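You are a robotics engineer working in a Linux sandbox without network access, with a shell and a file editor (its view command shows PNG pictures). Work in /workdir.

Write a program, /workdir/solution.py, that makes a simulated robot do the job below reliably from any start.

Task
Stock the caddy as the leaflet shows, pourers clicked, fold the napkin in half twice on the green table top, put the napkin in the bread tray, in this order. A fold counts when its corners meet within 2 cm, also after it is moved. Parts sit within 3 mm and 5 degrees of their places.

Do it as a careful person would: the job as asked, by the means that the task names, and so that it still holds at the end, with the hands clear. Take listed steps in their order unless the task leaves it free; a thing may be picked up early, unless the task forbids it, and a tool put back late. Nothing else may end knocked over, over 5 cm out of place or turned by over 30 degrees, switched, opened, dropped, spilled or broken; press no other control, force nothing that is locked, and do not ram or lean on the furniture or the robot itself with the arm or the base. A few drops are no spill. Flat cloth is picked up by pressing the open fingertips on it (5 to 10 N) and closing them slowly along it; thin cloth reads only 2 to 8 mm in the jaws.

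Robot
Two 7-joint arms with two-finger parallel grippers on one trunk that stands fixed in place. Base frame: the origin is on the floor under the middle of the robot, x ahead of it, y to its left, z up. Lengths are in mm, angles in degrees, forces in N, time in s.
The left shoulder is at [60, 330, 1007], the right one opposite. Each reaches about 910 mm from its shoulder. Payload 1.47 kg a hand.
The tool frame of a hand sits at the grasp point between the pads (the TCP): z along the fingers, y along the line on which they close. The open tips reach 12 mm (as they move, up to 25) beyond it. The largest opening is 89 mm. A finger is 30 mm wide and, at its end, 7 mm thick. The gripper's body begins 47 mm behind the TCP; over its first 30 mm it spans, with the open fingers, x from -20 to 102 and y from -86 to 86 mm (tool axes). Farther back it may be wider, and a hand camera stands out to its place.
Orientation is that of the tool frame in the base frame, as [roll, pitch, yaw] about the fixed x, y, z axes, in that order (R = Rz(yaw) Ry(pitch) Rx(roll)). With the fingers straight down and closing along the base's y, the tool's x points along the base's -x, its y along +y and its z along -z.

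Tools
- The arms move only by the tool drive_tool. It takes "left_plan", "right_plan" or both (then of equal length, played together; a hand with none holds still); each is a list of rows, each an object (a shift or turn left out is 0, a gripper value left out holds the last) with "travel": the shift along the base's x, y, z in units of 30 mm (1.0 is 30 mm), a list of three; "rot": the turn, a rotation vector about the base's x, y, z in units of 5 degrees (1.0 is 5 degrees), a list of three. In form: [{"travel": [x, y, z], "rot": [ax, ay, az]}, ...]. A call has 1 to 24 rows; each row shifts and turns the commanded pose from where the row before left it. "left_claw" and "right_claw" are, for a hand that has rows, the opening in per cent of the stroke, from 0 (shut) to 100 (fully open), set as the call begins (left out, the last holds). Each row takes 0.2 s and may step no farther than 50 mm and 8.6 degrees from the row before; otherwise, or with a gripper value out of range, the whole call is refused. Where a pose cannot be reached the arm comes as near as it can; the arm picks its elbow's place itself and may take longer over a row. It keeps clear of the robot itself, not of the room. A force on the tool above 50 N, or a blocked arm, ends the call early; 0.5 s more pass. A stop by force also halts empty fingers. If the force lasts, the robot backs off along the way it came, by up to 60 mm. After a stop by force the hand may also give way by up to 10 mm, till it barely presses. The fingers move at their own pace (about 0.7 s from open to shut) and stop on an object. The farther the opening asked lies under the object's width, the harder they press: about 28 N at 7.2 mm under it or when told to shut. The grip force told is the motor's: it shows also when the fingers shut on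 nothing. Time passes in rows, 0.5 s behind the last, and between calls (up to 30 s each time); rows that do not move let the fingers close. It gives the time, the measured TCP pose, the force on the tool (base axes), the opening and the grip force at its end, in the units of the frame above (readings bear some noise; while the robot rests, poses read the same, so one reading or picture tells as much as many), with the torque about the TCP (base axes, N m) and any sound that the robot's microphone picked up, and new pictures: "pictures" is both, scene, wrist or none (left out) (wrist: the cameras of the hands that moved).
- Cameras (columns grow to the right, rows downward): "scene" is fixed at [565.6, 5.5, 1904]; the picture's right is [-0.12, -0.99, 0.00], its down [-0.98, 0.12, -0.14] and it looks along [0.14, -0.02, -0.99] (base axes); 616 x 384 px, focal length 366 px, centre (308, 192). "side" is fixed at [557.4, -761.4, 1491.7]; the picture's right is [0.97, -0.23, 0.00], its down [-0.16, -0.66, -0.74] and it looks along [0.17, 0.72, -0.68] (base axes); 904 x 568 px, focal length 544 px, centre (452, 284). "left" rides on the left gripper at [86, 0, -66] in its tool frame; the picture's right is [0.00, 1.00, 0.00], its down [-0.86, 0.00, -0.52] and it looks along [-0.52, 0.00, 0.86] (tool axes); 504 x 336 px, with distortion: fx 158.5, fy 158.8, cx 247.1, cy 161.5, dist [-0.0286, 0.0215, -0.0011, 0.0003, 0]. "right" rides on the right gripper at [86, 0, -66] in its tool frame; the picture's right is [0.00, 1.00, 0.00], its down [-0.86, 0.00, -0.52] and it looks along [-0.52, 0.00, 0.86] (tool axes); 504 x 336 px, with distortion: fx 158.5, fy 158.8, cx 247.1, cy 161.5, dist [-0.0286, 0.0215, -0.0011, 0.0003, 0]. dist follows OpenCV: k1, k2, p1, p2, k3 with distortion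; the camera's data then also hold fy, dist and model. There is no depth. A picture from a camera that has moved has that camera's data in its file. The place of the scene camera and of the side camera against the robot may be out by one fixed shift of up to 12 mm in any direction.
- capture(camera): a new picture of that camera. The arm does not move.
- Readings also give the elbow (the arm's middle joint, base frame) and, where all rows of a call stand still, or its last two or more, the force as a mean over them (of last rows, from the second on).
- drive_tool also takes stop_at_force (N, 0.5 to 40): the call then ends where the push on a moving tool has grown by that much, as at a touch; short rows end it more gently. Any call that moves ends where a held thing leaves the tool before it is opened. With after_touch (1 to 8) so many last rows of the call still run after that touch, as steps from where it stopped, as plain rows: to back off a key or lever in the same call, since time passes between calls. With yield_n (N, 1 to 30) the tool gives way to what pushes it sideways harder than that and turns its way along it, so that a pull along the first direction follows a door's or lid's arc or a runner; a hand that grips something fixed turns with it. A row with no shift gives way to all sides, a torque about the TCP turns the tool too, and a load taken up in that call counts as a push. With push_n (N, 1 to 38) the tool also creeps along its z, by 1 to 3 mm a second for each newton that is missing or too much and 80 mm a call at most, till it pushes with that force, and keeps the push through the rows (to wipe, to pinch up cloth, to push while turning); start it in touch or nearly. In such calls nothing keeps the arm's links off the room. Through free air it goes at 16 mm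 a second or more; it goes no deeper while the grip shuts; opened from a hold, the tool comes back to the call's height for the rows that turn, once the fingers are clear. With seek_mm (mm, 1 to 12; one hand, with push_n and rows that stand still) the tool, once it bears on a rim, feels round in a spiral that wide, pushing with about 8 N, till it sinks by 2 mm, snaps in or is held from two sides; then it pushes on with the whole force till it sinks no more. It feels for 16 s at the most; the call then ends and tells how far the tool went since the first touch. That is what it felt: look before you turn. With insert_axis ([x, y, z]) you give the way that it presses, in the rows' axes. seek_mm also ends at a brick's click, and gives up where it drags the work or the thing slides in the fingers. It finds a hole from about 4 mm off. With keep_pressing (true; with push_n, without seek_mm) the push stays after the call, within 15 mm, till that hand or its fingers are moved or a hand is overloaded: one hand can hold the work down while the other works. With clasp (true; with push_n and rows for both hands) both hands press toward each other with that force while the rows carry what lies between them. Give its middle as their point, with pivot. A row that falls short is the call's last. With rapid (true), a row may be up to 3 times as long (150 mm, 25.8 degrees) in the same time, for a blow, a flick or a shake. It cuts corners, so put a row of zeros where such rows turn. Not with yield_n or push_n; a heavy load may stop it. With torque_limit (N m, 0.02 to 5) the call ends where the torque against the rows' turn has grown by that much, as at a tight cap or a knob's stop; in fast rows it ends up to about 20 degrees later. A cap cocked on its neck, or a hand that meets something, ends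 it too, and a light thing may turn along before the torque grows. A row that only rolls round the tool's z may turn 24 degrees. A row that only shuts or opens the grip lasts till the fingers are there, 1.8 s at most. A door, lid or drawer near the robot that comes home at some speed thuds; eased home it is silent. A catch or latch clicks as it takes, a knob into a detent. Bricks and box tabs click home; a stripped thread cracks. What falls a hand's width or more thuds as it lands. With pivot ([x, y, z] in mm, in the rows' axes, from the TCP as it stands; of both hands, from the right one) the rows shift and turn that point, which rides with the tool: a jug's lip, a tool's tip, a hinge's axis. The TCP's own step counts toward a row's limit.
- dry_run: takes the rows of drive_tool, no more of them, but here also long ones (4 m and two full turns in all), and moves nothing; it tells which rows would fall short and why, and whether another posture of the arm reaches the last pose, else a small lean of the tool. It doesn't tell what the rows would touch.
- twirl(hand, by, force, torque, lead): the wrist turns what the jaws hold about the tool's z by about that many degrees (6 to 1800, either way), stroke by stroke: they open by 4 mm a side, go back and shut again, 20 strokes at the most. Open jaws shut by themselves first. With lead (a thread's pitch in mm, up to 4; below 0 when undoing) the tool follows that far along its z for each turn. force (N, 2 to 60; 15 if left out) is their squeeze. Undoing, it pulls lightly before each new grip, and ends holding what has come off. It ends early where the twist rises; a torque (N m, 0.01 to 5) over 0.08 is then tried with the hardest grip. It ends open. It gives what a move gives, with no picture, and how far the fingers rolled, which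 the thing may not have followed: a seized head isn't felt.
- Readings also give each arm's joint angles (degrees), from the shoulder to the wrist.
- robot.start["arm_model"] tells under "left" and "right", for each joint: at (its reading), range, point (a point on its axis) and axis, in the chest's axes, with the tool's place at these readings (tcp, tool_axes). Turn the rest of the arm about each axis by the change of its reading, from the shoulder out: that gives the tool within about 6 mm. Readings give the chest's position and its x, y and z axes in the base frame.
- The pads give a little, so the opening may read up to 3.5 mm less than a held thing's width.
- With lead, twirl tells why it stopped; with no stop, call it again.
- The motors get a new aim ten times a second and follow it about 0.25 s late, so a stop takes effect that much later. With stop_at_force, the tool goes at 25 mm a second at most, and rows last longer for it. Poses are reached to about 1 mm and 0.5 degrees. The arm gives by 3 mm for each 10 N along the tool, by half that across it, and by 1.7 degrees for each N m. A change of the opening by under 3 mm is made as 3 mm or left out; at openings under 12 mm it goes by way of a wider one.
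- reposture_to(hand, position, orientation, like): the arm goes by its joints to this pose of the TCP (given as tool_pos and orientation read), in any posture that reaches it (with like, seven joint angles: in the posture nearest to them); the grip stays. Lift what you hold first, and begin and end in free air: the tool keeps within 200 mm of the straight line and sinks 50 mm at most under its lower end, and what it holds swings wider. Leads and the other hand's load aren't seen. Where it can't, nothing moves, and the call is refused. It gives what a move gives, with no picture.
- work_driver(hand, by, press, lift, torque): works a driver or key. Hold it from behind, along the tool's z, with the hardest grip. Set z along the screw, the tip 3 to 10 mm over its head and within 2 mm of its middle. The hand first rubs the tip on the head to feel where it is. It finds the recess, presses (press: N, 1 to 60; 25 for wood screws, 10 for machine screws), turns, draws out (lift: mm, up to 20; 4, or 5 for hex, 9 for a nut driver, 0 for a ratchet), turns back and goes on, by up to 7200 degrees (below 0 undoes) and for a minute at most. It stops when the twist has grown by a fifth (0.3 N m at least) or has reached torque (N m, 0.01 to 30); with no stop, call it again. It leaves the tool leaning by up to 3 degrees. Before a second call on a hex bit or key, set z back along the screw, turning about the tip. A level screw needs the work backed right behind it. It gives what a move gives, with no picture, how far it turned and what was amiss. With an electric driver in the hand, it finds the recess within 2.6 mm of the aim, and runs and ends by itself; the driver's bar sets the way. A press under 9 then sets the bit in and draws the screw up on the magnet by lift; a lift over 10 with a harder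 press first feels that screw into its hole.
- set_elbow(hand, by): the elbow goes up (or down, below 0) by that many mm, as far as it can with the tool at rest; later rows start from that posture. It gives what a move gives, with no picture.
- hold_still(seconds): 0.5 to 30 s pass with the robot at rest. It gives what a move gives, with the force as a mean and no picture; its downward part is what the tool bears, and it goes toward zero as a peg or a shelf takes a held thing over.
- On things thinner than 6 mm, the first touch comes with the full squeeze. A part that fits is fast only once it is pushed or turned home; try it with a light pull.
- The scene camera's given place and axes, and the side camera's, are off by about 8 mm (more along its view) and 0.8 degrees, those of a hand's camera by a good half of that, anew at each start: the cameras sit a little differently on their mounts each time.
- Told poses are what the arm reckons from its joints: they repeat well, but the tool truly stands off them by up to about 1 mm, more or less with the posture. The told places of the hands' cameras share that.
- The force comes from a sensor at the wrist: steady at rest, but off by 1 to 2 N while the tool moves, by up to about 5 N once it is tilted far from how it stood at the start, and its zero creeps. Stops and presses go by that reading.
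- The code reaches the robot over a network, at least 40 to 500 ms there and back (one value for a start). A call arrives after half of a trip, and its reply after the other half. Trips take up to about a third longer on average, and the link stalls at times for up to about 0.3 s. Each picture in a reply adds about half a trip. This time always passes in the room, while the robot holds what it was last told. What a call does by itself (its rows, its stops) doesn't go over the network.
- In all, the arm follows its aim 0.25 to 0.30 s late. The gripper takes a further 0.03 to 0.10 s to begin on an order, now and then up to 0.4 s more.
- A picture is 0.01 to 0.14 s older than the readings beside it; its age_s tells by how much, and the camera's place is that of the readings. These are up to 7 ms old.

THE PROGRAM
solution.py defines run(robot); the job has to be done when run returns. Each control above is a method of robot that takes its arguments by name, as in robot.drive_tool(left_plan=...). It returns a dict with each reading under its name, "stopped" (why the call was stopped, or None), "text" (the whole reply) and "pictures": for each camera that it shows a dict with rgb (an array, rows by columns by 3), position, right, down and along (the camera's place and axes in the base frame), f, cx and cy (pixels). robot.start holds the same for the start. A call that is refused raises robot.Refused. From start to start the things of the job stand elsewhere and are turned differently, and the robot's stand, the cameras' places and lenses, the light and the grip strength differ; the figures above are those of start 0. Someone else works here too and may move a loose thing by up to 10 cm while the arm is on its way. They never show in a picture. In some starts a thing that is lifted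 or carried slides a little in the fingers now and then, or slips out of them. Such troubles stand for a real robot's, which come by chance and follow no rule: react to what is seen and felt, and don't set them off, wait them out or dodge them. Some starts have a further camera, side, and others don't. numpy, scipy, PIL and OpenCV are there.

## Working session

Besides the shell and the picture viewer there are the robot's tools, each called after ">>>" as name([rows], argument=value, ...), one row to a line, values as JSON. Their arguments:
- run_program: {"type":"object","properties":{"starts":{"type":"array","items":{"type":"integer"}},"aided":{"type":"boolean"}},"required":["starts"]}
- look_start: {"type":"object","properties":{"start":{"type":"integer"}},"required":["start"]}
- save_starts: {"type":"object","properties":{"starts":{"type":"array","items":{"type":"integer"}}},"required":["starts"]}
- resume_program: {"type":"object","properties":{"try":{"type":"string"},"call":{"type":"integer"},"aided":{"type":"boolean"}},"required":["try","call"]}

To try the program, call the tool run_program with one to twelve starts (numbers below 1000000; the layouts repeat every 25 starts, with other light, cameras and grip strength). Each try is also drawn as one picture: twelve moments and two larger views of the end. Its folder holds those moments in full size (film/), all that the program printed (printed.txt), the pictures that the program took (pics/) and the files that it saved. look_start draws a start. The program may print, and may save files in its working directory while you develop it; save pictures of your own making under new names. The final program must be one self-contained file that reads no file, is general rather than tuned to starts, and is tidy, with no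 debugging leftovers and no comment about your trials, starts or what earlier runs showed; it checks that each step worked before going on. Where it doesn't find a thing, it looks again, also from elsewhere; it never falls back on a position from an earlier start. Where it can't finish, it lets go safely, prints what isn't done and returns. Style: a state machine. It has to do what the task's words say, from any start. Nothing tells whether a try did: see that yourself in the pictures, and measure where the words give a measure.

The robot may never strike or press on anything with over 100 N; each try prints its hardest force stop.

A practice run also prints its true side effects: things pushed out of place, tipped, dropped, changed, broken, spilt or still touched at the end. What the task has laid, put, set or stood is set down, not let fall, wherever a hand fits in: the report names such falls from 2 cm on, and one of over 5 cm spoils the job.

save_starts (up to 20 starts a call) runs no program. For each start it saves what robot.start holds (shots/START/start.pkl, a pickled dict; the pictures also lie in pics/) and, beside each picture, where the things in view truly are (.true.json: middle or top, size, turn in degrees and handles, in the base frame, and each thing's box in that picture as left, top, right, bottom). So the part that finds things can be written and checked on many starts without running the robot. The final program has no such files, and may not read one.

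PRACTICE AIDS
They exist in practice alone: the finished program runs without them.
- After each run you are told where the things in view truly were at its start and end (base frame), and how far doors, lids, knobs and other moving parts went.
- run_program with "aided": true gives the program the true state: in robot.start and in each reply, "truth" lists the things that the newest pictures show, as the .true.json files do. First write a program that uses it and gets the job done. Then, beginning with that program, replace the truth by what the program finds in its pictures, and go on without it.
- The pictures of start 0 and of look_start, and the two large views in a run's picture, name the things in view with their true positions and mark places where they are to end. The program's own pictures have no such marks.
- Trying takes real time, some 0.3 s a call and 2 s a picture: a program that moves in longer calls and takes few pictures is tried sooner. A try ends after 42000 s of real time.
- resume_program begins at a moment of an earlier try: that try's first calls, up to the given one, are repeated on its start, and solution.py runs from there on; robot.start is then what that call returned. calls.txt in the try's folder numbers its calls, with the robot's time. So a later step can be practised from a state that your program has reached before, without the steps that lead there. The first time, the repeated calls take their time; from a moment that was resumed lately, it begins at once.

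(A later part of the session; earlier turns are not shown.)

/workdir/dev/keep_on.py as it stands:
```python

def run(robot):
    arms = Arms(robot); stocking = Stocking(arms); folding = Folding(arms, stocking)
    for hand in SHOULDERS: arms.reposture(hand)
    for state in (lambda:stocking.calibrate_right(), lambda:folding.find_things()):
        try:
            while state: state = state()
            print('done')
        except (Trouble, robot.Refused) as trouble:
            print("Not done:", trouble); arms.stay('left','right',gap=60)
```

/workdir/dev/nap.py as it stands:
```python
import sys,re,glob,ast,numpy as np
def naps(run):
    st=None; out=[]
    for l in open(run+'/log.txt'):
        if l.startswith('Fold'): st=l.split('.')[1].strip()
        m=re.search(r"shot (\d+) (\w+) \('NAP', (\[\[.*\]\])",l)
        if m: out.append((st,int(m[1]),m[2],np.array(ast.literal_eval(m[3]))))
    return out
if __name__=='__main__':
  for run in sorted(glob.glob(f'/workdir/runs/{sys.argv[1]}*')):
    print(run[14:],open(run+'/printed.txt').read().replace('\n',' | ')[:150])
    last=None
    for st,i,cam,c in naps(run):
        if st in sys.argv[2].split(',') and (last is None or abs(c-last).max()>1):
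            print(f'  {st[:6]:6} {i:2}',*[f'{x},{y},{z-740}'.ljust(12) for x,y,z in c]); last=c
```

View /workdir/view/a.png

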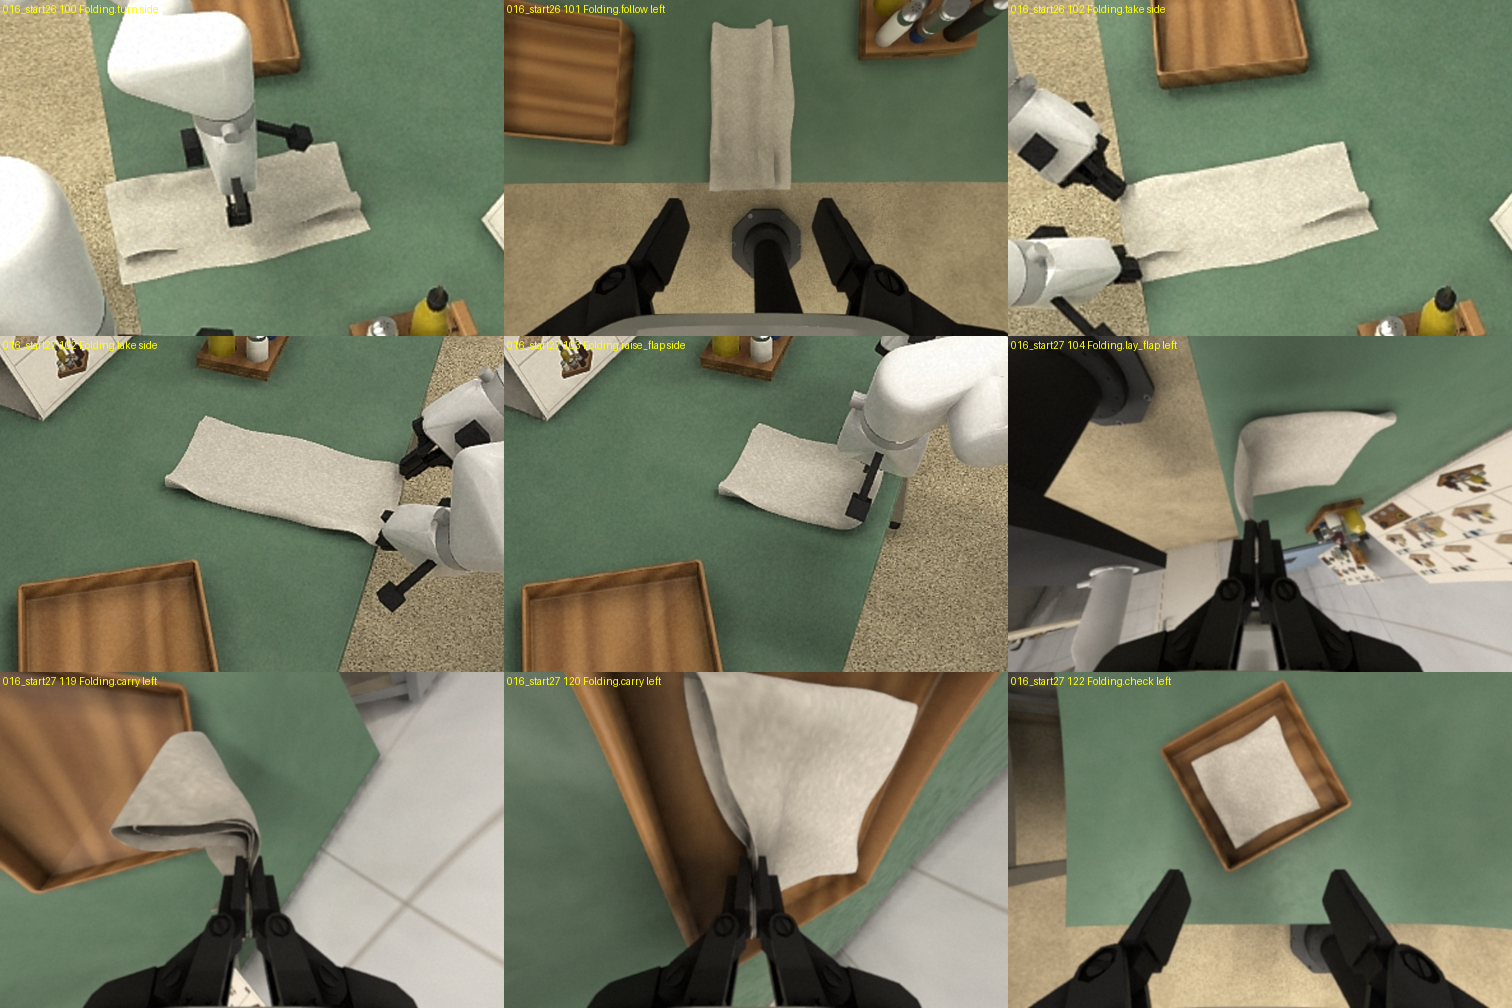

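>>> run_program(starts=[50,51,52,53,54,55,56,57,58,59,60,62], aided=true)

```text
start 50: the program ran to its end; ended at 569 s after 460 calls; force stops 0; side effects: none; picture: runs/017_start50/film.png
truly, at the start (base frame, mm): oil bottle middle [706.0, -123.0, 790.0], turned -102.0 degrees; number stand middle [679.0, -226.0, 800.0], turned -114.0 degrees; vinegar bottle middle [758.0, -397.0, 790.0], turned -83.0 degrees; salt shaker middle [623.0, -99.0, 772.0], turned -64.0 degrees; toothpick pot middle [645.0, -377.0, 767.0], turned -102.0 degrees; pepper shaker middle [618.0, -257.0, 772.0], turned -88.0 degrees; toothpick cover middle [543.0, -253.0, 756.0], turned -99.0 degrees; table number middle [658.0, -436.0, 769.0], turned -109.0 degrees; pourer middle [626.0, -168.0, 760.0], turned -90.0 degrees; pourer middle [554.0, -150.0, 760.0], turned -65.0 degrees; napkin middle [735.0, 99.0, 740.0], its own corners [[561.0, 279.0, 741.0], [559.0, -65.0, 741.0], [900.0, -73.0, 741.0], [903.0, 270.0, 741.0]], 100% lying open; green table top top [925.0, 100.0, 740.0], turned -90.0 degrees; bread tray top [760.0, 420.0, 746.0], turned -80.0 degrees; bread tray middle [760.0, 420.0, 757.0], turned -80.0 degrees
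truly, at the end (base frame, mm): oil bottle middle [838.0, -164.0, 798.0], turned -138.0 degrees; number stand middle [838.0, -225.0, 808.0], turned -124.0 degrees; vinegar bottle middle [838.0, -284.0, 798.0], turned -59.0 degrees; salt shaker middle [776.0, -164.0, 780.0], turned -91.0 degrees; toothpick pot middle [777.0, -225.0, 775.0], turned -108.0 degrees; pepper shaker middle [776.0, -285.0, 780.0], turned -88.0 degrees; toothpick cover middle [777.0, -225.0, 792.0], turned -109.0 degrees; table number middle [838.0, -224.0, 879.0], turned -91.0 degrees; pourer middle [838.0, -284.0, 858.0], turned -80.0 degrees; pourer middle [838.0, -164.0, 858.0], turned -113.0 degrees; napkin middle [754.0, 417.0, 750.0], its own corners [[678.0, 327.0, 748.0], [689.0, 337.0, 749.0], [684.0, 335.0, 750.0], [672.0, 324.0, 747.0]], 27% lying open; green table top top [925.0, 100.0, 740.0], turned -90.0 degrees; bread tray top [760.0, 420.0, 746.0], turned -80.0 degrees; bread tray middle [760.0, 420.0, 757.0], turned -80.0 degrees
0s variant 2 23 0
372s done
569s done

start 51: the program ran to its end; ended at 741 s after 510 calls; force stops 0; side effects: none; picture: runs/017_start51/film.png
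truly, at the start (base frame, mm): oil bottle middle [688.0, -119.0, 790.0], turned -58.0 degrees; number stand middle [693.0, -235.0, 800.0], turned -97.0 degrees; vinegar bottle middle [680.0, -325.0, 790.0], turned -113.0 degrees; salt shaker middle [600.0, -109.0, 772.0], turned -78.0 degrees; toothpick pot middle [682.0, -391.0, 767.0], turned -113.0 degrees; pepper shaker middle [609.0, -238.0, 772.0], turned -92.0 degrees; toothpick cover middle [543.0, -265.0, 756.0], turned -79.0 degrees; table number middle [591.0, -366.0, 769.0], turned -98.0 degrees; pourer middle [532.0, -54.0, 760.0], turned -73.0 degrees; pourer middle [606.0, -174.0, 760.0], turned -69.0 degrees; napkin middle [735.0, 99.0, 740.0], its own corners [[561.0, 279.0, 741.0], [559.0, -65.0, 741.0], [900.0, -73.0, 741.0], [903.0, 270.0, 741.0]], 100% lying open; green table top top [925.0, 100.0, 740.0], turned -90.0 degrees; bread tray top [699.0, 458.0, 746.0], turned -95.0 degrees
truly, at the end (base frame, mm): oil bottle middle [839.0, -166.0, 798.0], turned -94.0 degrees; number stand middle [837.0, -226.0, 808.0], turned -104.0 degrees; vinegar bottle middle [837.0, -286.0, 798.0], turned -97.0 degrees; salt shaker middle [640.0, -149.0, 758.0], turned -136.0 degrees; toothpick pot middle [776.0, -226.0, 775.0], turned -116.0 degrees; pepper shaker middle [633.0, -310.0, 772.0], turned -91.0 degrees; toothpick cover middle [776.0, -226.0, 792.0], turned -86.0 degrees; table number middle [837.0, -227.0, 879.0], turned -89.0 degrees; pourer middle [839.0, -166.0, 858.0], turned -130.0 degrees; pourer middle [837.0, -286.0, 858.0], turned -68.0 degrees; napkin middle [694.0, 462.0, 750.0], its own corners [[603.0, 390.0, 748.0], [614.0, 393.0, 749.0], [603.0, 403.0, 749.0], [595.0,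 394.0, 747.0]], 27% lying open; green table top top [925.0, 100.0, 740.0], turned -90.0 degrees; bread tray top [699.0, 458.0, 746.0], turned -95.0 degrees; bread tray middle [699.0, 458.0, 757.0], turned -95.0 degrees
0s variant -22 16 0
252s The pepper shaker is not where it was.
400s The salt shaker has left the jaws.
512s Not done: could not find the salt shaker
741s done

start 52: the program ran to its end; ended at 900 s after 560 calls; force stops 0; side effects: none; picture: runs/017_start52/film.png
truly, at the start (base frame, mm): oil bottle middle [684.0, -150.0, 790.0], turned -110.0 degrees; number stand middle [689.0, -235.0, 800.0], turned -101.0 degrees; vinegar bottle middle [701.0, -313.0, 790.0], turned -85.0 degrees; salt shaker middle [605.0, -158.0, 772.0], turned -121.0 degrees; toothpick pot middle [629.0, -294.0, 767.0], turned -70.0 degrees; pepper shaker middle [616.0, -231.0, 772.0], turned -91.0 degrees; toothpick cover middle [547.0, -262.0, 756.0], turned -81.0 degrees; table number middle [580.0, -384.0, 769.0], turned -102.0 degrees; pourer middle [551.0, -112.0, 760.0], turned -89.0 degrees; pourer middle [530.0, -165.0, 760.0], turned -88.0 degrees; napkin middle [735.0, 99.0, 740.0], its own corners [[561.0, 279.0, 741.0], [559.0, -65.0, 741.0], [900.0, -73.0, 741.0], [903.0, 270.0, 741.0]], 100% lying open; green table top top [925.0, 100.0, 740.0], turned -90.0 degrees; bread tray top [758.0, 450.0, 746.0], turned -61.0 degrees
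truly, at the end (base frame, mm): oil bottle middle [833.0, -173.0, 798.0], turned -140.0 degrees; number stand middle [836.0, -233.0, 808.0], turned -106.0 degrees; vinegar bottle middle [839.0, -292.0, 798.0], turned -65.0 degrees; salt shaker middle [772.0, -177.0, 780.0], turned -136.0 degrees; pepper shaker middle [616.0, -231.0, 772.0], turned -91.0 degrees; toothpick cover middle [774.0, -235.0, 792.0], turned -85.0 degrees; table number middle [836.0, -233.0, 879.0], turned -86.0 degrees; pourer middle [839.0, -292.0, 858.0], turned -86.0 degrees; pourer middle [833.0, -173.0, 858.0], turned -122.0 degrees; napkin middle [755.0, 448.0, 749.0], its own corners [[720.0, 341.0, 748.0], [718.0, 348.0, 749.0], [706.0, 347.0, 748.0], [709.0, 335.0, 747.0]], 28% lying open; green table top top [925.0, 100.0, 740.0], turned -90.0 degrees; bread tray top [758.0, 450.0, 746.0], turned -61.0 degrees; bread tray middle [758.0, 450.0, 757.0], turned -61.0 degrees
0s variant -10 23 0
492s The salt shaker is not in its place.
649s Not done: could not find the salt shaker
899s done

start 53: the program ran to its end; ended at 585 s after 452 calls; force stops 0; side effects: none; picture: runs/017_start53/film.png
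truly, at the start (base frame, mm): oil bottle middle [683.0, -133.0, 790.0], turned -88.0 degrees; number stand middle [682.0, -261.0, 800.0], turned -76.0 degrees; vinegar bottle middle [764.0, -376.0, 790.0], turned -102.0 degrees; salt shaker middle [625.0, -149.0, 772.0], turned -98.0 degrees; toothpick pot middle [671.0, -358.0, 767.0], turned -83.0 degrees; pepper shaker middle [613.0, -246.0, 772.0], turned -96.0 degrees; toothpick cover middle [543.0, -240.0, 756.0], turned -103.0 degrees; table number middle [596.0, -400.0, 769.0], turned -79.0 degrees; pourer middle [627.0, -92.0, 760.0], turned -118.0 degrees; pourer middle [544.0, -128.0, 760.0], turned -58.0 degrees; napkin middle [735.0, 99.0, 740.0], its own corners [[561.0, 279.0, 741.0], [559.0, -65.0, 741.0], [900.0, -73.0, 741.0], [903.0, 270.0, 741.0]], 100% lying open; green table top top [925.0, 100.0, 740.0], turned -90.0 degrees; bread tray top [765.0, 440.0, 746.0], turned -75.0 degrees
truly, at the end (base frame, mm): oil bottle middle [837.0, -164.0, 798.0], turned -124.0 degrees; number stand middle [839.0, -225.0, 808.0], turned -82.0 degrees; vinegar bottle middle [839.0, -284.0, 798.0], turned -81.0 degrees; salt shaker middle [777.0, -164.0, 780.0], turned -125.0 degrees; toothpick pot middle [777.0, -225.0, 775.0], turned -90.0 degrees; pepper shaker middle [777.0, -284.0, 780.0], turned -95.0 degrees; toothpick cover middle [777.0, -225.0, 792.0], turned -114.0 degrees; table number middle [838.0, -224.0, 879.0], turned -90.0 degrees; pourer middle [839.0, -284.0, 858.0], turned -22.0 degrees; pourer middle [837.0, -164.0, 858.0], turned -106.0 degrees; napkin middle [760.0, 436.0, 751.0], its own corners [[698.0, 336.0, 747.0], [700.0, 352.0, 749.0], [688.0, 351.0, 749.0], [693.0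, 338.0, 747.0]], 27% lying open; green table top top [925.0, 100.0, 740.0], turned -90.0 degrees; bread tray top [765.0, 440.0, 746.0], turned -75.0 degrees; bread tray middle [765.0, 440.0, 757.0], turned -75.0 degrees
0s variant -10 16 -12
393s done
585s done

start 54: the program ran to its end; ended at 625 s after 446 calls; force stops 0; side effects: none; picture: runs/017_start54/film.png
truly, at the start (base frame, mm): oil bottle middle [675.0, -139.0, 790.0], turned -67.0 degrees; number stand middle [704.0, -211.0, 800.0], turned -106.0 degrees; vinegar bottle middle [691.0, -348.0, 790.0], turned -100.0 degrees; salt shaker middle [609.0, -137.0, 772.0], turned -83.0 degrees; toothpick pot middle [621.0, -260.0, 767.0], turned -106.0 degrees; pepper shaker middle [678.0, -285.0, 772.0], turned -95.0 degrees; toothpick cover middle [545.0, -236.0, 756.0], turned -103.0 degrees; table number middle [552.0, -400.0, 769.0], turned -77.0 degrees; pourer middle [526.0, -97.0, 760.0], turned -83.0 degrees; pourer middle [546.0, -164.0, 760.0], turned -88.0 degrees; napkin middle [735.0, 99.0, 740.0], its own corners [[561.0, 279.0, 741.0], [559.0, -65.0, 741.0], [900.0, -73.0, 741.0], [903.0, 270.0, 741.0]], 100% lying open; green table top top [925.0, 100.0, 740.0], turned -90.0 degrees; bread tray top [721.0, 447.0, 746.0], turned -98.0 degrees
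truly, at the end (base frame, mm): oil bottle middle [838.0, -164.0, 798.0], turned -102.0 degrees; number stand middle [838.0, -225.0, 808.0], turned -116.0 degrees; vinegar bottle middle [839.0, -285.0, 798.0], turned -31.0 degrees; salt shaker middle [776.0, -165.0, 780.0], turned -111.0 degrees; toothpick pot middle [778.0, -224.0, 775.0], turned -121.0 degrees; pepper shaker middle [777.0, -285.0, 780.0], turned -91.0 degrees; toothpick cover middle [779.0, -224.0, 792.0], turned -113.0 degrees; table number middle [838.0, -225.0, 879.0], turned -90.0 degrees; pourer middle [838.0, -164.0, 858.0], turned -127.0 degrees; pourer middle [839.0, -285.0, 858.0], turned -79.0 degrees; napkin middle [714.0, 444.0, 752.0], its own corners [[621.0, 380.0, 760.0], [630.0, 385.0, 759.0], [621.0, 387.0, 764.0], [640.0, 401.0, 747.0]], 26% lying open; green table top top [925.0, 100.0, 740.0], turned -90.0 degrees; bread tray top [721.0, 447.0, 746.0], turned -98.0 degrees; bread tray middle [721.0, 447.0, 757.0], turned -98.0 degrees
0s variant -10 23 0
411s done
625s done

start 55: the program ran to its end; ended at 4 s after 2 calls; force stops 0; side effects: none; picture: runs/017_start55/film.png
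truly, at the start (base frame, mm): oil bottle middle [689.0, -120.0, 790.0], turned -99.0 degrees; number stand middle [696.0, -189.0, 800.0], turned -60.0 degrees; vinegar bottle middle [741.0, -389.0, 790.0], turned -87.0 degrees; salt shaker middle [604.0, -99.0, 772.0], turned -99.0 degrees; toothpick pot middle [635.0, -391.0, 767.0], turned -84.0 degrees; pepper shaker middle [622.0, -223.0, 772.0], turned -94.0 degrees; toothpick cover middle [611.0, -289.0, 756.0], turned -111.0 degrees; table number middle [562.0, -402.0, 769.0], turned -117.0 degrees; pourer middle [547.0, -144.0, 760.0], turned -106.0 degrees; pourer middle [602.0, -173.0, 760.0], turned -99.0 degrees; napkin middle [735.0, 99.0, 740.0], its own corners [[561.0, 279.0, 741.0], [559.0, -65.0, 741.0], [900.0, -73.0, 741.0], [903.0, 270.0, 741.0]], 100% lying open; green table top top [925.0, 100.0, 740.0], turned -90.0 degrees; bread tray top [751.0, 496.0, 746.0], turned -60.0 degrees; cruet caddy middle [810.0, -225.0, 751.0], turned -90.0 degrees
truly, at the end (base frame, mm): oil bottle middle [689.0, -120.0, 790.0], turned -99.0 degrees; number stand middle [696.0, -189.0, 800.0], turned -60.0 degrees; vinegar bottle middle [741.0, -389.0, 790.0], turned -87.0 degrees; salt shaker middle [604.0, -99.0, 772.0], turned -99.0 degrees; toothpick pot middle [635.0, -391.0, 767.0], turned -84.0 degrees; pepper shaker middle [622.0, -223.0, 772.0], turned -94.0 degrees; toothpick cover middle [611.0, -289.0, 756.0], turned -111.0 degrees; table number middle [562.0, -402.0, 769.0], turned -117.0 degrees; pourer middle [547.0, -144.0, 760.0], turned -106.0 degrees; pourer middle [602.0, -173.0, 760.0], turned -99.0 degrees; napkin middle [735.0, 99.0, 740.0], its own corners [[561.0, 279.0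, 741.0], [559.0, -65.0, 741.0], [900.0, -73.0, 741.0], [903.0, 270.0, 741.0]], 100% lying open; green table top top [925.0, 100.0, 740.0], turned -90.0 degrees; bread tray top [751.0, 496.0, 746.0], turned -60.0 degrees; cruet caddy middle [810.0, -225.0, 751.0], turned -90.0 degrees
0s variant -10 16 -12
CRASH             ^^^^^^^^^^^^^^^^^^^^^^^^^^^^^^^^^^^^^^^
  File "solution.py", line 1606, in call
    try: r=getattr(s.r,name)(**k)
           ~~~~~~~~~~~~~~~~~^^^^^
           ~~~~~~~~~~~~^^
Refused: it found no way there; nothing moved

start 56: the program ran to its end; ended at 664 s after 461 calls; force stops 0; side effects: none; picture: runs/017_start56/film.png
truly, at the start (base frame, mm): oil bottle middle [675.0, -168.0, 790.0], turned -110.0 degrees; number stand middle [693.0, -234.0, 800.0], turned -87.0 degrees; vinegar bottle middle [683.0, -303.0, 790.0], turned -126.0 degrees; salt shaker middle [605.0, -148.0, 772.0], turned -107.0 degrees; toothpick pot middle [674.0, -369.0, 767.0], turned -85.0 degrees; pepper shaker middle [609.0, -225.0, 772.0], turned -90.0 degrees; toothpick cover middle [598.0, -297.0, 756.0], turned -83.0 degrees; table number middle [660.0, -442.0, 769.0], turned -125.0 degrees; pourer middle [536.0, -131.0, 760.0], turned -65.0 degrees; pourer middle [669.0, -103.0, 760.0], turned -117.0 degrees; napkin middle [735.0, 99.0, 740.0], its own corners [[561.0, 279.0, 741.0], [559.0, -65.0, 741.0], [900.0, -73.0, 741.0], [903.0, 270.0, 741.0]], 100% lying open; green table top top [925.0, 100.0, 740.0], turned -90.0 degrees; bread tray top [697.0, 468.0, 746.0], turned -57.0 degrees
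truly, at the end (base frame, mm): oil bottle middle [838.0, -165.0, 798.0], turned -143.0 degrees; number stand middle [838.0, -224.0, 808.0], turned -96.0 degrees; vinegar bottle middle [839.0, -285.0, 798.0], turned -111.0 degrees; salt shaker middle [777.0, -164.0, 780.0], turned -125.0 degrees; toothpick pot middle [778.0, -224.0, 775.0], turned -90.0 degrees; pepper shaker middle [776.0, -285.0, 780.0], turned -92.0 degrees; toothpick cover middle [779.0, -224.0, 792.0], turned -86.0 degrees; table number middle [839.0, -224.0, 879.0], turned -90.0 degrees; pourer middle [838.0, -165.0, 858.0], turned -110.0 degrees; pourer middle [839.0, -285.0, 858.0], turned -117.0 degrees; napkin middle [707.0, 383.0, 765.0], its own corners [[662.0, 248.0, 756.0], [675.0, 292.0, 770.0], [598.0, 511.0, 747.0], [677.0, 468.0, 748.0]], 31% lying open; green table top top [925.0, 100.0, 740.0], turned -90.0 degrees; bread tray top [697.0, 468.0, 746.0], turned -57.0 degrees; bread tray middle [697.0, 468.0, 757.0], turned -57.0 degrees
0s variant -22 16 0
432s done
662s Not done: the napkin does not lie in the tray

start 57: the program ran to its end; ended at 619 s after 455 calls; force stops 0; side effects: none; picture: runs/017_start57/film.png
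truly, at the start (base frame, mm): oil bottle middle [693.0, -120.0, 790.0], turned -74.0 degrees; number stand middle [675.0, -200.0, 800.0], turned -77.0 degrees; vinegar bottle middle [770.0, -376.0, 790.0], turned -105.0 degrees; salt shaker middle [623.0, -131.0, 772.0], turned -104.0 degrees; toothpick pot middle [634.0, -377.0, 767.0], turned -91.0 degrees; pepper shaker middle [709.0, -285.0, 772.0], turned -106.0 degrees; toothpick cover middle [625.0, -313.0, 756.0], turned -63.0 degrees; table number middle [569.0, -405.0, 769.0], turned -92.0 degrees; pourer middle [527.0, -85.0, 760.0], turned -101.0 degrees; pourer middle [579.0, -225.0, 760.0], turned -83.0 degrees; napkin middle [735.0, 99.0, 740.0], its own corners [[561.0, 279.0, 741.0], [559.0, -65.0, 741.0], [900.0, -73.0, 741.0], [903.0, 270.0, 741.0]], 100% lying open; green table top top [925.0, 100.0, 740.0], turned -90.0 degrees; bread tray top [748.0, 453.0, 746.0], turned -122.0 degrees
truly, at the end (base frame, mm): oil bottle middle [837.0, -164.0, 798.0], turned -110.0 degrees; number stand middle [838.0, -226.0, 808.0], turned -88.0 degrees; vinegar bottle middle [839.0, -284.0, 798.0], turned -84.0 degrees; salt shaker middle [778.0, -165.0, 780.0], turned -133.0 degrees; toothpick pot middle [778.0, -224.0, 775.0], turned -95.0 degrees; pepper shaker middle [778.0, -285.0, 780.0], turned -101.0 degrees; toothpick cover middle [777.0, -224.0, 792.0], turned -71.0 degrees; table number middle [838.0, -225.0, 879.0], turned -89.0 degrees; pourer middle [837.0, -164.0, 858.0], turned -161.0 degrees; pourer middle [839.0, -284.0, 858.0], turned -76.0 degrees; napkin middle [735.0, 454.0, 753.0], its own corners [[621.0, 440.0, 762.0], [638.0, 446.0, 760.0], [635.0, 449.0, 764.0], [649.0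, 447.0, 747.0]], 25% lying open; green table top top [925.0, 100.0, 740.0], turned -90.0 degrees; bread tray top [748.0, 453.0, 746.0], turned -122.0 degrees; bread tray middle [748.0, 453.0, 757.0], turned -122.0 degrees
0s variant 2 16 -12
402s done
619s done

start 58: the program ran to its end; ended at 604 s after 452 calls; force stops 0; side effects: none; picture: runs/017_start58/film.png
truly, at the start (base frame, mm): oil bottle middle [701.0, -128.0, 790.0], turned -67.0 degrees; number stand middle [706.0, -209.0, 800.0], turned -123.0 degrees; vinegar bottle middle [694.0, -297.0, 790.0], turned -63.0 degrees; salt shaker middle [610.0, -98.0, 772.0], turned -101.0 degrees; toothpick pot middle [705.0, -415.0, 767.0], turned -119.0 degrees; pepper shaker middle [635.0, -216.0, 772.0], turned -80.0 degrees; toothpick cover middle [558.0, -262.0, 756.0], turned -69.0 degrees; table number middle [596.0, -332.0, 769.0], turned -78.0 degrees; pourer middle [627.0, -158.0, 760.0], turned -99.0 degrees; pourer middle [575.0, -158.0, 760.0], turned -92.0 degrees; napkin middle [735.0, 99.0, 740.0], its own corners [[561.0, 279.0, 741.0], [559.0, -65.0, 741.0], [900.0, -73.0, 741.0], [903.0, 270.0, 741.0]], 100% lying open; green table top top [925.0, 100.0, 740.0], turned -90.0 degrees; bread tray top [702.0, 464.0, 746.0], turned -59.0 degrees
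truly, at the end (base frame, mm): oil bottle middle [838.0, -163.0, 798.0], turned -102.0 degrees; number stand middle [837.0, -224.0, 808.0], turned -134.0 degrees; vinegar bottle middle [838.0, -284.0, 798.0], turned -49.0 degrees; salt shaker middle [776.0, -165.0, 780.0], turned -133.0 degrees; toothpick pot middle [777.0, -224.0, 775.0], turned -121.0 degrees; pepper shaker middle [776.0, -284.0, 780.0], turned -83.0 degrees; toothpick cover middle [776.0, -224.0, 792.0], turned -75.0 degrees; table number middle [837.0, -224.0, 879.0], turned -90.0 degrees; pourer middle [838.0, -284.0, 858.0], turned 9.0 degrees; pourer middle [838.0, -163.0, 858.0], turned -131.0 degrees; napkin middle [705.0, 469.0, 750.0], its own corners [[596.0, 499.0, 747.0], [602.0, 491.0, 748.0], [599.0, 509.0, 747.0], [597.0, 514.0, 747.0]], 28% lying open; green table top top [925.0, 100.0, 740.0], turned -90.0 degrees; bread tray top [702.0, 464.0, 746.0], turned -59.0 degrees; bread tray middle [702.0, 464.0, 757.0], turned -59.0 degrees
0s variant -10 23 0
412s done
604s done

start 59: the program ran to its end; ended at 709 s after 390 calls; force stops 0; side effects: none; picture: runs/017_start59/film.png
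truly, at the start (base frame, mm): oil bottle middle [677.0, -164.0, 790.0], turned -106.0 degrees; number stand middle [694.0, -274.0, 800.0], turned -79.0 degrees; vinegar bottle middle [767.0, -370.0, 790.0], turned -77.0 degrees; salt shaker middle [612.0, -141.0, 772.0], turned -99.0 degrees; toothpick pot middle [630.0, -248.0, 767.0], turned -99.0 degrees; pepper shaker middle [696.0, -355.0, 772.0], turned -82.0 degrees; toothpick cover middle [629.0, -332.0, 756.0], turned -96.0 degrees; table number middle [575.0, -419.0, 769.0], turned -93.0 degrees; pourer middle [538.0, -122.0, 760.0], turned -71.0 degrees; pourer middle [571.0, -288.0, 760.0], turned -107.0 degrees; napkin middle [735.0, 99.0, 740.0], its own corners [[561.0, 279.0, 741.0], [559.0, -65.0, 741.0], [900.0, -73.0, 741.0], [903.0, 270.0, 741.0]], 100% lying open; green table top top [925.0, 100.0, 740.0], turned -90.0 degrees; bread tray top [761.0, 437.0, 746.0], turned -90.0 degrees
truly, at the end (base frame, mm): oil bottle middle [838.0, -166.0, 798.0], turned -140.0 degrees; number stand middle [837.0, -226.0, 808.0], turned -83.0 degrees; vinegar bottle middle [837.0, -286.0, 798.0], turned -56.0 degrees; salt shaker middle [612.0, -141.0, 772.0], turned -99.0 degrees; toothpick pot middle [630.0, -248.0, 767.0], turned -99.0 degrees; pepper shaker middle [696.0, -355.0, 772.0], turned -82.0 degrees; toothpick cover middle [629.0, -332.0, 756.0], turned -96.0 degrees; table number middle [837.0, -226.0, 879.0], turned -90.0 degrees; pourer middle [648.0, -137.0, 760.0], turned -109.0 degrees; pourer middle [838.0, -166.0, 858.0], turned -131.0 degrees; napkin middle [756.0, 436.0, 751.0], its own corners [[673.0, 358.0, 747.0], [680.0, 363.0, 748.0], [668.0, 364.0, 748.0], [670.0,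 363.0, 747.0]], 27% lying open; green table top top [925.0, 100.0, 740.0], turned -90.0 degrees; bread tray top [761.0, 437.0, 746.0], turned -90.0 degrees; bread tray middle [761.0, 437.0, 757.0], turned -90.0 degrees
0s variant -10 16 0
306s The pourer is not in its place.
446s Not done: could not find room to take the pourer
708s done

start 60: the program ran to its end; ended at 594 s after 456 calls; force stops 0; side effects: none; picture: runs/017_start60/film.png
truly, at the start (base frame, mm): oil bottle middle [704.0, -147.0, 790.0], turned -105.0 degrees; number stand middle [694.0, -216.0, 800.0], turned -94.0 degrees; vinegar bottle middle [686.0, -330.0, 790.0], turned -77.0 degrees; salt shaker middle [599.0, -95.0, 772.0], turned -77.0 degrees; toothpick pot middle [736.0, -406.0, 767.0], turned -81.0 degrees; pepper shaker middle [626.0, -204.0, 772.0], turned -115.0 degrees; toothpick cover middle [536.0, -270.0, 756.0], turned -80.0 degrees; table number middle [586.0, -377.0, 769.0], turned -59.0 degrees; pourer middle [540.0, -77.0, 760.0], turned -75.0 degrees; pourer middle [624.0, -270.0, 760.0], turned -121.0 degrees; napkin middle [735.0, 99.0, 740.0], its own corners [[561.0, 279.0, 741.0], [559.0, -65.0, 741.0], [900.0, -73.0, 741.0], [903.0, 270.0, 741.0]], 100% lying open; green table top top [925.0, 100.0, 740.0], turned -90.0 degrees; bread tray top [658.0, 450.0, 746.0], turned -102.0 degrees; cruet caddy middle [810.0, -225.0, 751.0], turned -90.0 degrees
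truly, at the end (base frame, mm): oil bottle middle [838.0, -164.0, 798.0], turned -138.0 degrees; number stand middle [837.0, -223.0, 808.0], turned -104.0 degrees; vinegar bottle middle [839.0, -284.0, 798.0], turned -60.0 degrees; salt shaker middle [776.0, -164.0, 780.0], turned -110.0 degrees; toothpick pot middle [777.0, -224.0, 775.0], turned -83.0 degrees; pepper shaker middle [776.0, -284.0, 780.0], turned -119.0 degrees; toothpick cover middle [777.0, -224.0, 792.0], turned -88.0 degrees; table number middle [837.0, -223.0, 879.0], turned -90.0 degrees; pourer middle [838.0, -164.0, 858.0], turned -131.0 degrees; pourer middle [839.0, -284.0, 858.0], turned -125.0 degrees; napkin middle [653.0, 447.0, 751.0], its own corners [[555.0, 388.0, 748.0], [564.0, 391.0, 749.0], [552.0, 400.0, 749.0], [551.0, 398.0, 747.0]], 26% lying open; green table top top [925.0, 100.0, 740.0], turned -90.0 degrees; bread tray top [658.0, 450.0, 746.0], turned -102.0 degrees; bread tray middle [658.0, 450.0, 757.0], turned -102.0 degrees
0s variant -22 23 0
398s done
594s done

start 62: the program ran to its end; ended at 636 s after 454 calls; force stops 0; side effects: none; picture: runs/017_start62/film.png
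truly, at the start (base frame, mm): oil bottle middle [707.0, -158.0, 790.0], turned -91.0 degrees; number stand middle [674.0, -245.0, 800.0], turned -104.0 degrees; vinegar bottle middle [703.0, -340.0, 790.0], turned -73.0 degrees; salt shaker middle [627.0, -130.0, 772.0], turned -107.0 degrees; toothpick pot middle [634.0, -321.0, 767.0], turned -64.0 degrees; pepper shaker middle [619.0, -231.0, 772.0], turned -94.0 degrees; toothpick cover middle [537.0, -251.0, 756.0], turned -77.0 degrees; table number middle [661.0, -436.0, 769.0], turned -93.0 degrees; pourer middle [529.0, -85.0, 760.0], turned -96.0 degrees; pourer middle [543.0, -166.0, 760.0], turned -108.0 degrees; napkin middle [735.0, 99.0, 740.0], its own corners [[561.0, 279.0, 741.0], [559.0, -65.0, 741.0], [900.0, -73.0, 741.0], [903.0, 270.0, 741.0]], 100% lying open; green table top top [925.0, 100.0, 740.0], turned -90.0 degrees; bread tray top [734.0, 454.0, 746.0], turned -95.0 degrees
truly, at the end (base frame, mm): oil bottle middle [839.0, -165.0, 798.0], turned -120.0 degrees; number stand middle [838.0, -226.0, 808.0], turned -112.0 degrees; vinegar bottle middle [838.0, -285.0, 798.0], turned -50.0 degrees; salt shaker middle [778.0, -165.0, 780.0], turned -135.0 degrees; toothpick pot middle [778.0, -226.0, 775.0], turned -73.0 degrees; pepper shaker middle [778.0, -286.0, 780.0], turned -95.0 degrees; toothpick cover middle [778.0, -226.0, 792.0], turned -84.0 degrees; table number middle [838.0, -226.0, 879.0], turned -91.0 degrees; pourer middle [838.0, -285.0, 858.0], turned -134.0 degrees; pourer middle [839.0, -165.0, 858.0], turned -131.0 degrees; napkin middle [726.0, 448.0, 753.0], its own corners [[629.0, 386.0, 761.0], [640.0, 390.0, 760.0], [637.0, 390.0, 762.0], [653.0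, 402.0, 747.0]], 26% lying open; green table top top [925.0, 100.0, 740.0], turned -90.0 degrees; bread tray top [734.0, 454.0, 746.0], turned -95.0 degrees; bread tray middle [734.0, 454.0, 757.0], turned -95.0 degrees
0s variant 2 16 -12
437s done
636s done
```

```bash
cd /workdir
python3 dev/rel.py 017 2>&1 | cut -c1-150
```

```text
50 2 23 0 
   f1 L -5,-1 R -13,4 z [2 2 1 1] land L 25,1 R 21,3 zheld [30 29] bottom L 0,0 0,0 R 1,0 -1,1
   f2 vs3: 0 -1,5 1 -11,10 2 -10,1 spread 15 land 19,-6 21,-2 zheld [32 31] bottom 0,0 0,0
   carry: taken 40 z [36 38 46  6] x [473 480 475 472] then [45, 42, 21]
51 -22 16 0 512s Not done: could not find the salt shaker
   f1 L -7,-2 R -18,1 z [2 2 1 1] land L 20,0 R 17,2 zheld [22 22] bottom L 3,-2 0,-1 R 11,-1 0,0
   f2 vs3: 0 -2,5 1 -9,7 2 -15,-4 spread 16 land 24,-5 18,-1 zheld [33 31] bottom 4,2 0,0
   carry: taken 36 z [35 39 43  9] x [476 484 470 464] then [39, 39, 19]
52 -10 23 0 649s Not done: could not find the salt shaker
   f1 L -6,-3 R -18,1 z [2 2 1 1] land L 24,2 R 19,3 zheld [30 28] bottom L -1,0 0,0 R 5,0 0,0
   f2 vs3: 0 -3,5 1 -7,7 2 -11,-3 spread 11 land 25,-4 21,0 zheld [33 31] bottom 4,3 0,0
   carry: taken 27 z [35 35 36 15] x [477 479 466 461] then [26, 30, 16]
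53 -10 16 -12 
   f1 L -5,0 R -13,4 z [2 2 1 1] land L 20,3 R 18,3 zheld [24 23] bottom L 2,0 0,0 R 5,-1 0,0
   f2 vs3: 0 1,4 1 -15,8 2 -15,0 spread 17 land 17,-5 18,-2 zheld [32 32] bottom 5,1 -1,0
   carry: taken 53 z [31 33 43 -5] x [475 478 469 491] then [50, 42, 18]
54 -10 23 0 
   f1 L -11,2 R -16,6 z [2 3 1 1] land L 20,3 R 18,2 zheld [30 28] bottom L 0,-1 0,0 R 3,-1 0,0
   f2 vs3: 0 3,10 1 -8,12 2 -8,1 spread 15 land 18,-4 19,0 zheld [31 30] bottom 0,0 0,0
   carry: taken 50 z [25 28 41  0] x [466 472 469 485] then [49, 48, 31]
55 -10 16 -12 
56 -22 16 0 662s Not done: the napkin does not lie in the tray
   f1 L -7,-1 R -18,2 z [2 2 1 1] land L 20,4 R 17,1 zheld [25 24] bottom L 4,0 0,-1 R 9,-1 0,0
   f2 vs3: 0 0,7 1 -5,14 2 -8,-1 spread 15 land 25,-4 23,-2 zheld [33 33] bottom 0,1 0,-1
   carry: taken 19 z [39 37 35 28] x [483 486 469 470] then [259, 254, 271]
57 2 16 -12 
   f1 L -3,0 R -9,5 z [1 2 1 1] land L 20,3 R 18,3 zheld [24 23] bottom L -2,0 0,0 R 3,0 0,0
   f2 vs3: 0 1,1 1 -23,4 2 -24,-3 spread 25 land 17,-3 17,-1 zheld [31 31] bottom 12,3 0,0
   carry: taken 44 z [42 38 48  7] x [465 474 478 481] then [44, 44, 33]
58 -10 23 0 
   f1 L -7,-1 R -16,3 z [2 2 1 1] land L 22,4 R 21,2 zheld [30 31] bottom L 0,-1 0,0 R 3,-1 0,0
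   f2 vs3: 0 -1,6 1 -6,13 2 -9,0 spread 14 land 24,-7 23,-4 zheld [33 33] bottom 0,0 0,0
   carry: taken 35 z [32 33 36  2] x [479 485 468 475] then [59, 36, 24]
59 -10 16 0 446s Not done: could not find room to take the pourer
   f1 L -8,-2 R -16,2 z [2 2 1 1] land L 19,3 R 17,0 zheld [23 22] bottom L 3,-1 0,0 R 8,-1 0,0
   f2 vs3: 0 0,7 1 -6,12 2 -7,1 spread 14 land 21,-6 22,-2 zheld [33 32] bottom 0,1 0,-1
   carry: taken 62 z [ 27  31  46 -13] x [471 478 476 481] then [62, 48, 12]
60 -22 23 0 
   f1 L -8,0 R -17,4 z [1 2 1 1] land L 22,3 R 18,0 zheld [32 32] bottom L -1,-1 0,0 R 3,-1 0,0
   f2 vs3: 0 1,8 1 -6,12 2 -10,0 spread 14 land 25,-4 21,0 zheld [33 32] bottom 1,0 0,0
   carry: taken 57 z [30 33 45 -6] x [473 479 469 478] then [57, 47, 15]
62 2 16 -12 
   f1 L -1,-2 R -12,2 z [2 2 1 1] land L 20,3 R 18,2 zheld [23 23] bottom L -4,1 0,0 R 5,1 0,0
   f2 vs3: 0 -2,0 1 -9,5 2 -10,-1 spread 10 land 20,-5 20,-2 zheld [34 33] bottom 1,1 0,0
   carry: taken 46 z [39 38 49  5] x [467 472 481 479] then [45, 44, 32]
```

```bash
cd /workdir; wc -l src/*.py dev/*.py; cat dev/build.sh; ls runs | tail -30
```

```text
   101 src/a_geometry.py
   114 src/b_things.py
   389 src/c_vision.py
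   139 src/d_arms.py
   111 src/e_plan.py
   318 src/f_caddy.py
   104 src/g_cloth.py
   293 src/h_napkin.py
    14 src/i_run.py
    65 dev/base.py
    10 dev/dups.py
    22 dev/e1.py
    47 dev/e2.py
    77 dev/e3.py
    24 dev/e4.py
    72 dev/e5.py
    51 dev/e6.py
    75 dev/hook.py
    22 dev/ikm.py
    10 dev/keep_on.py
    24 dev/kin.py
    12 dev/leaf.py
    26 dev/lib.py
    13 dev/mont.py
    15 dev/nap.py
    10 dev/only_napkin.py
    17 dev/ov.py
    14 dev/pick.py
    18 dev/rel.py
    15 dev/show.py
    37 dev/smoke.py
    12 dev/t.py
    26 dev/v0.py
    10 dev/variants.py
  2307 total
#!/bin/bash
cd /workdir; cat src/[a-z]_*.py "$@" > solution.py; python3 -m pyflakes solution.py 2>/dev/null; python3 -c "import ast;ast.parse(open('solution.py').read())"; wc -l solution.py
015_start21
015_start22
015_start3
015_start4
015_start61
015_start7
016_start25
016_start26
016_start27
016_start30
016_start31
016_start33
016_start35
016_start38
016_start39
016_start42
016_start48
016_start70
017_start50
017_start51
017_start52
017_start53
017_start54
017_start55
017_start56
017_start57
017_start58
017_start59
017_start60
017_start62
```

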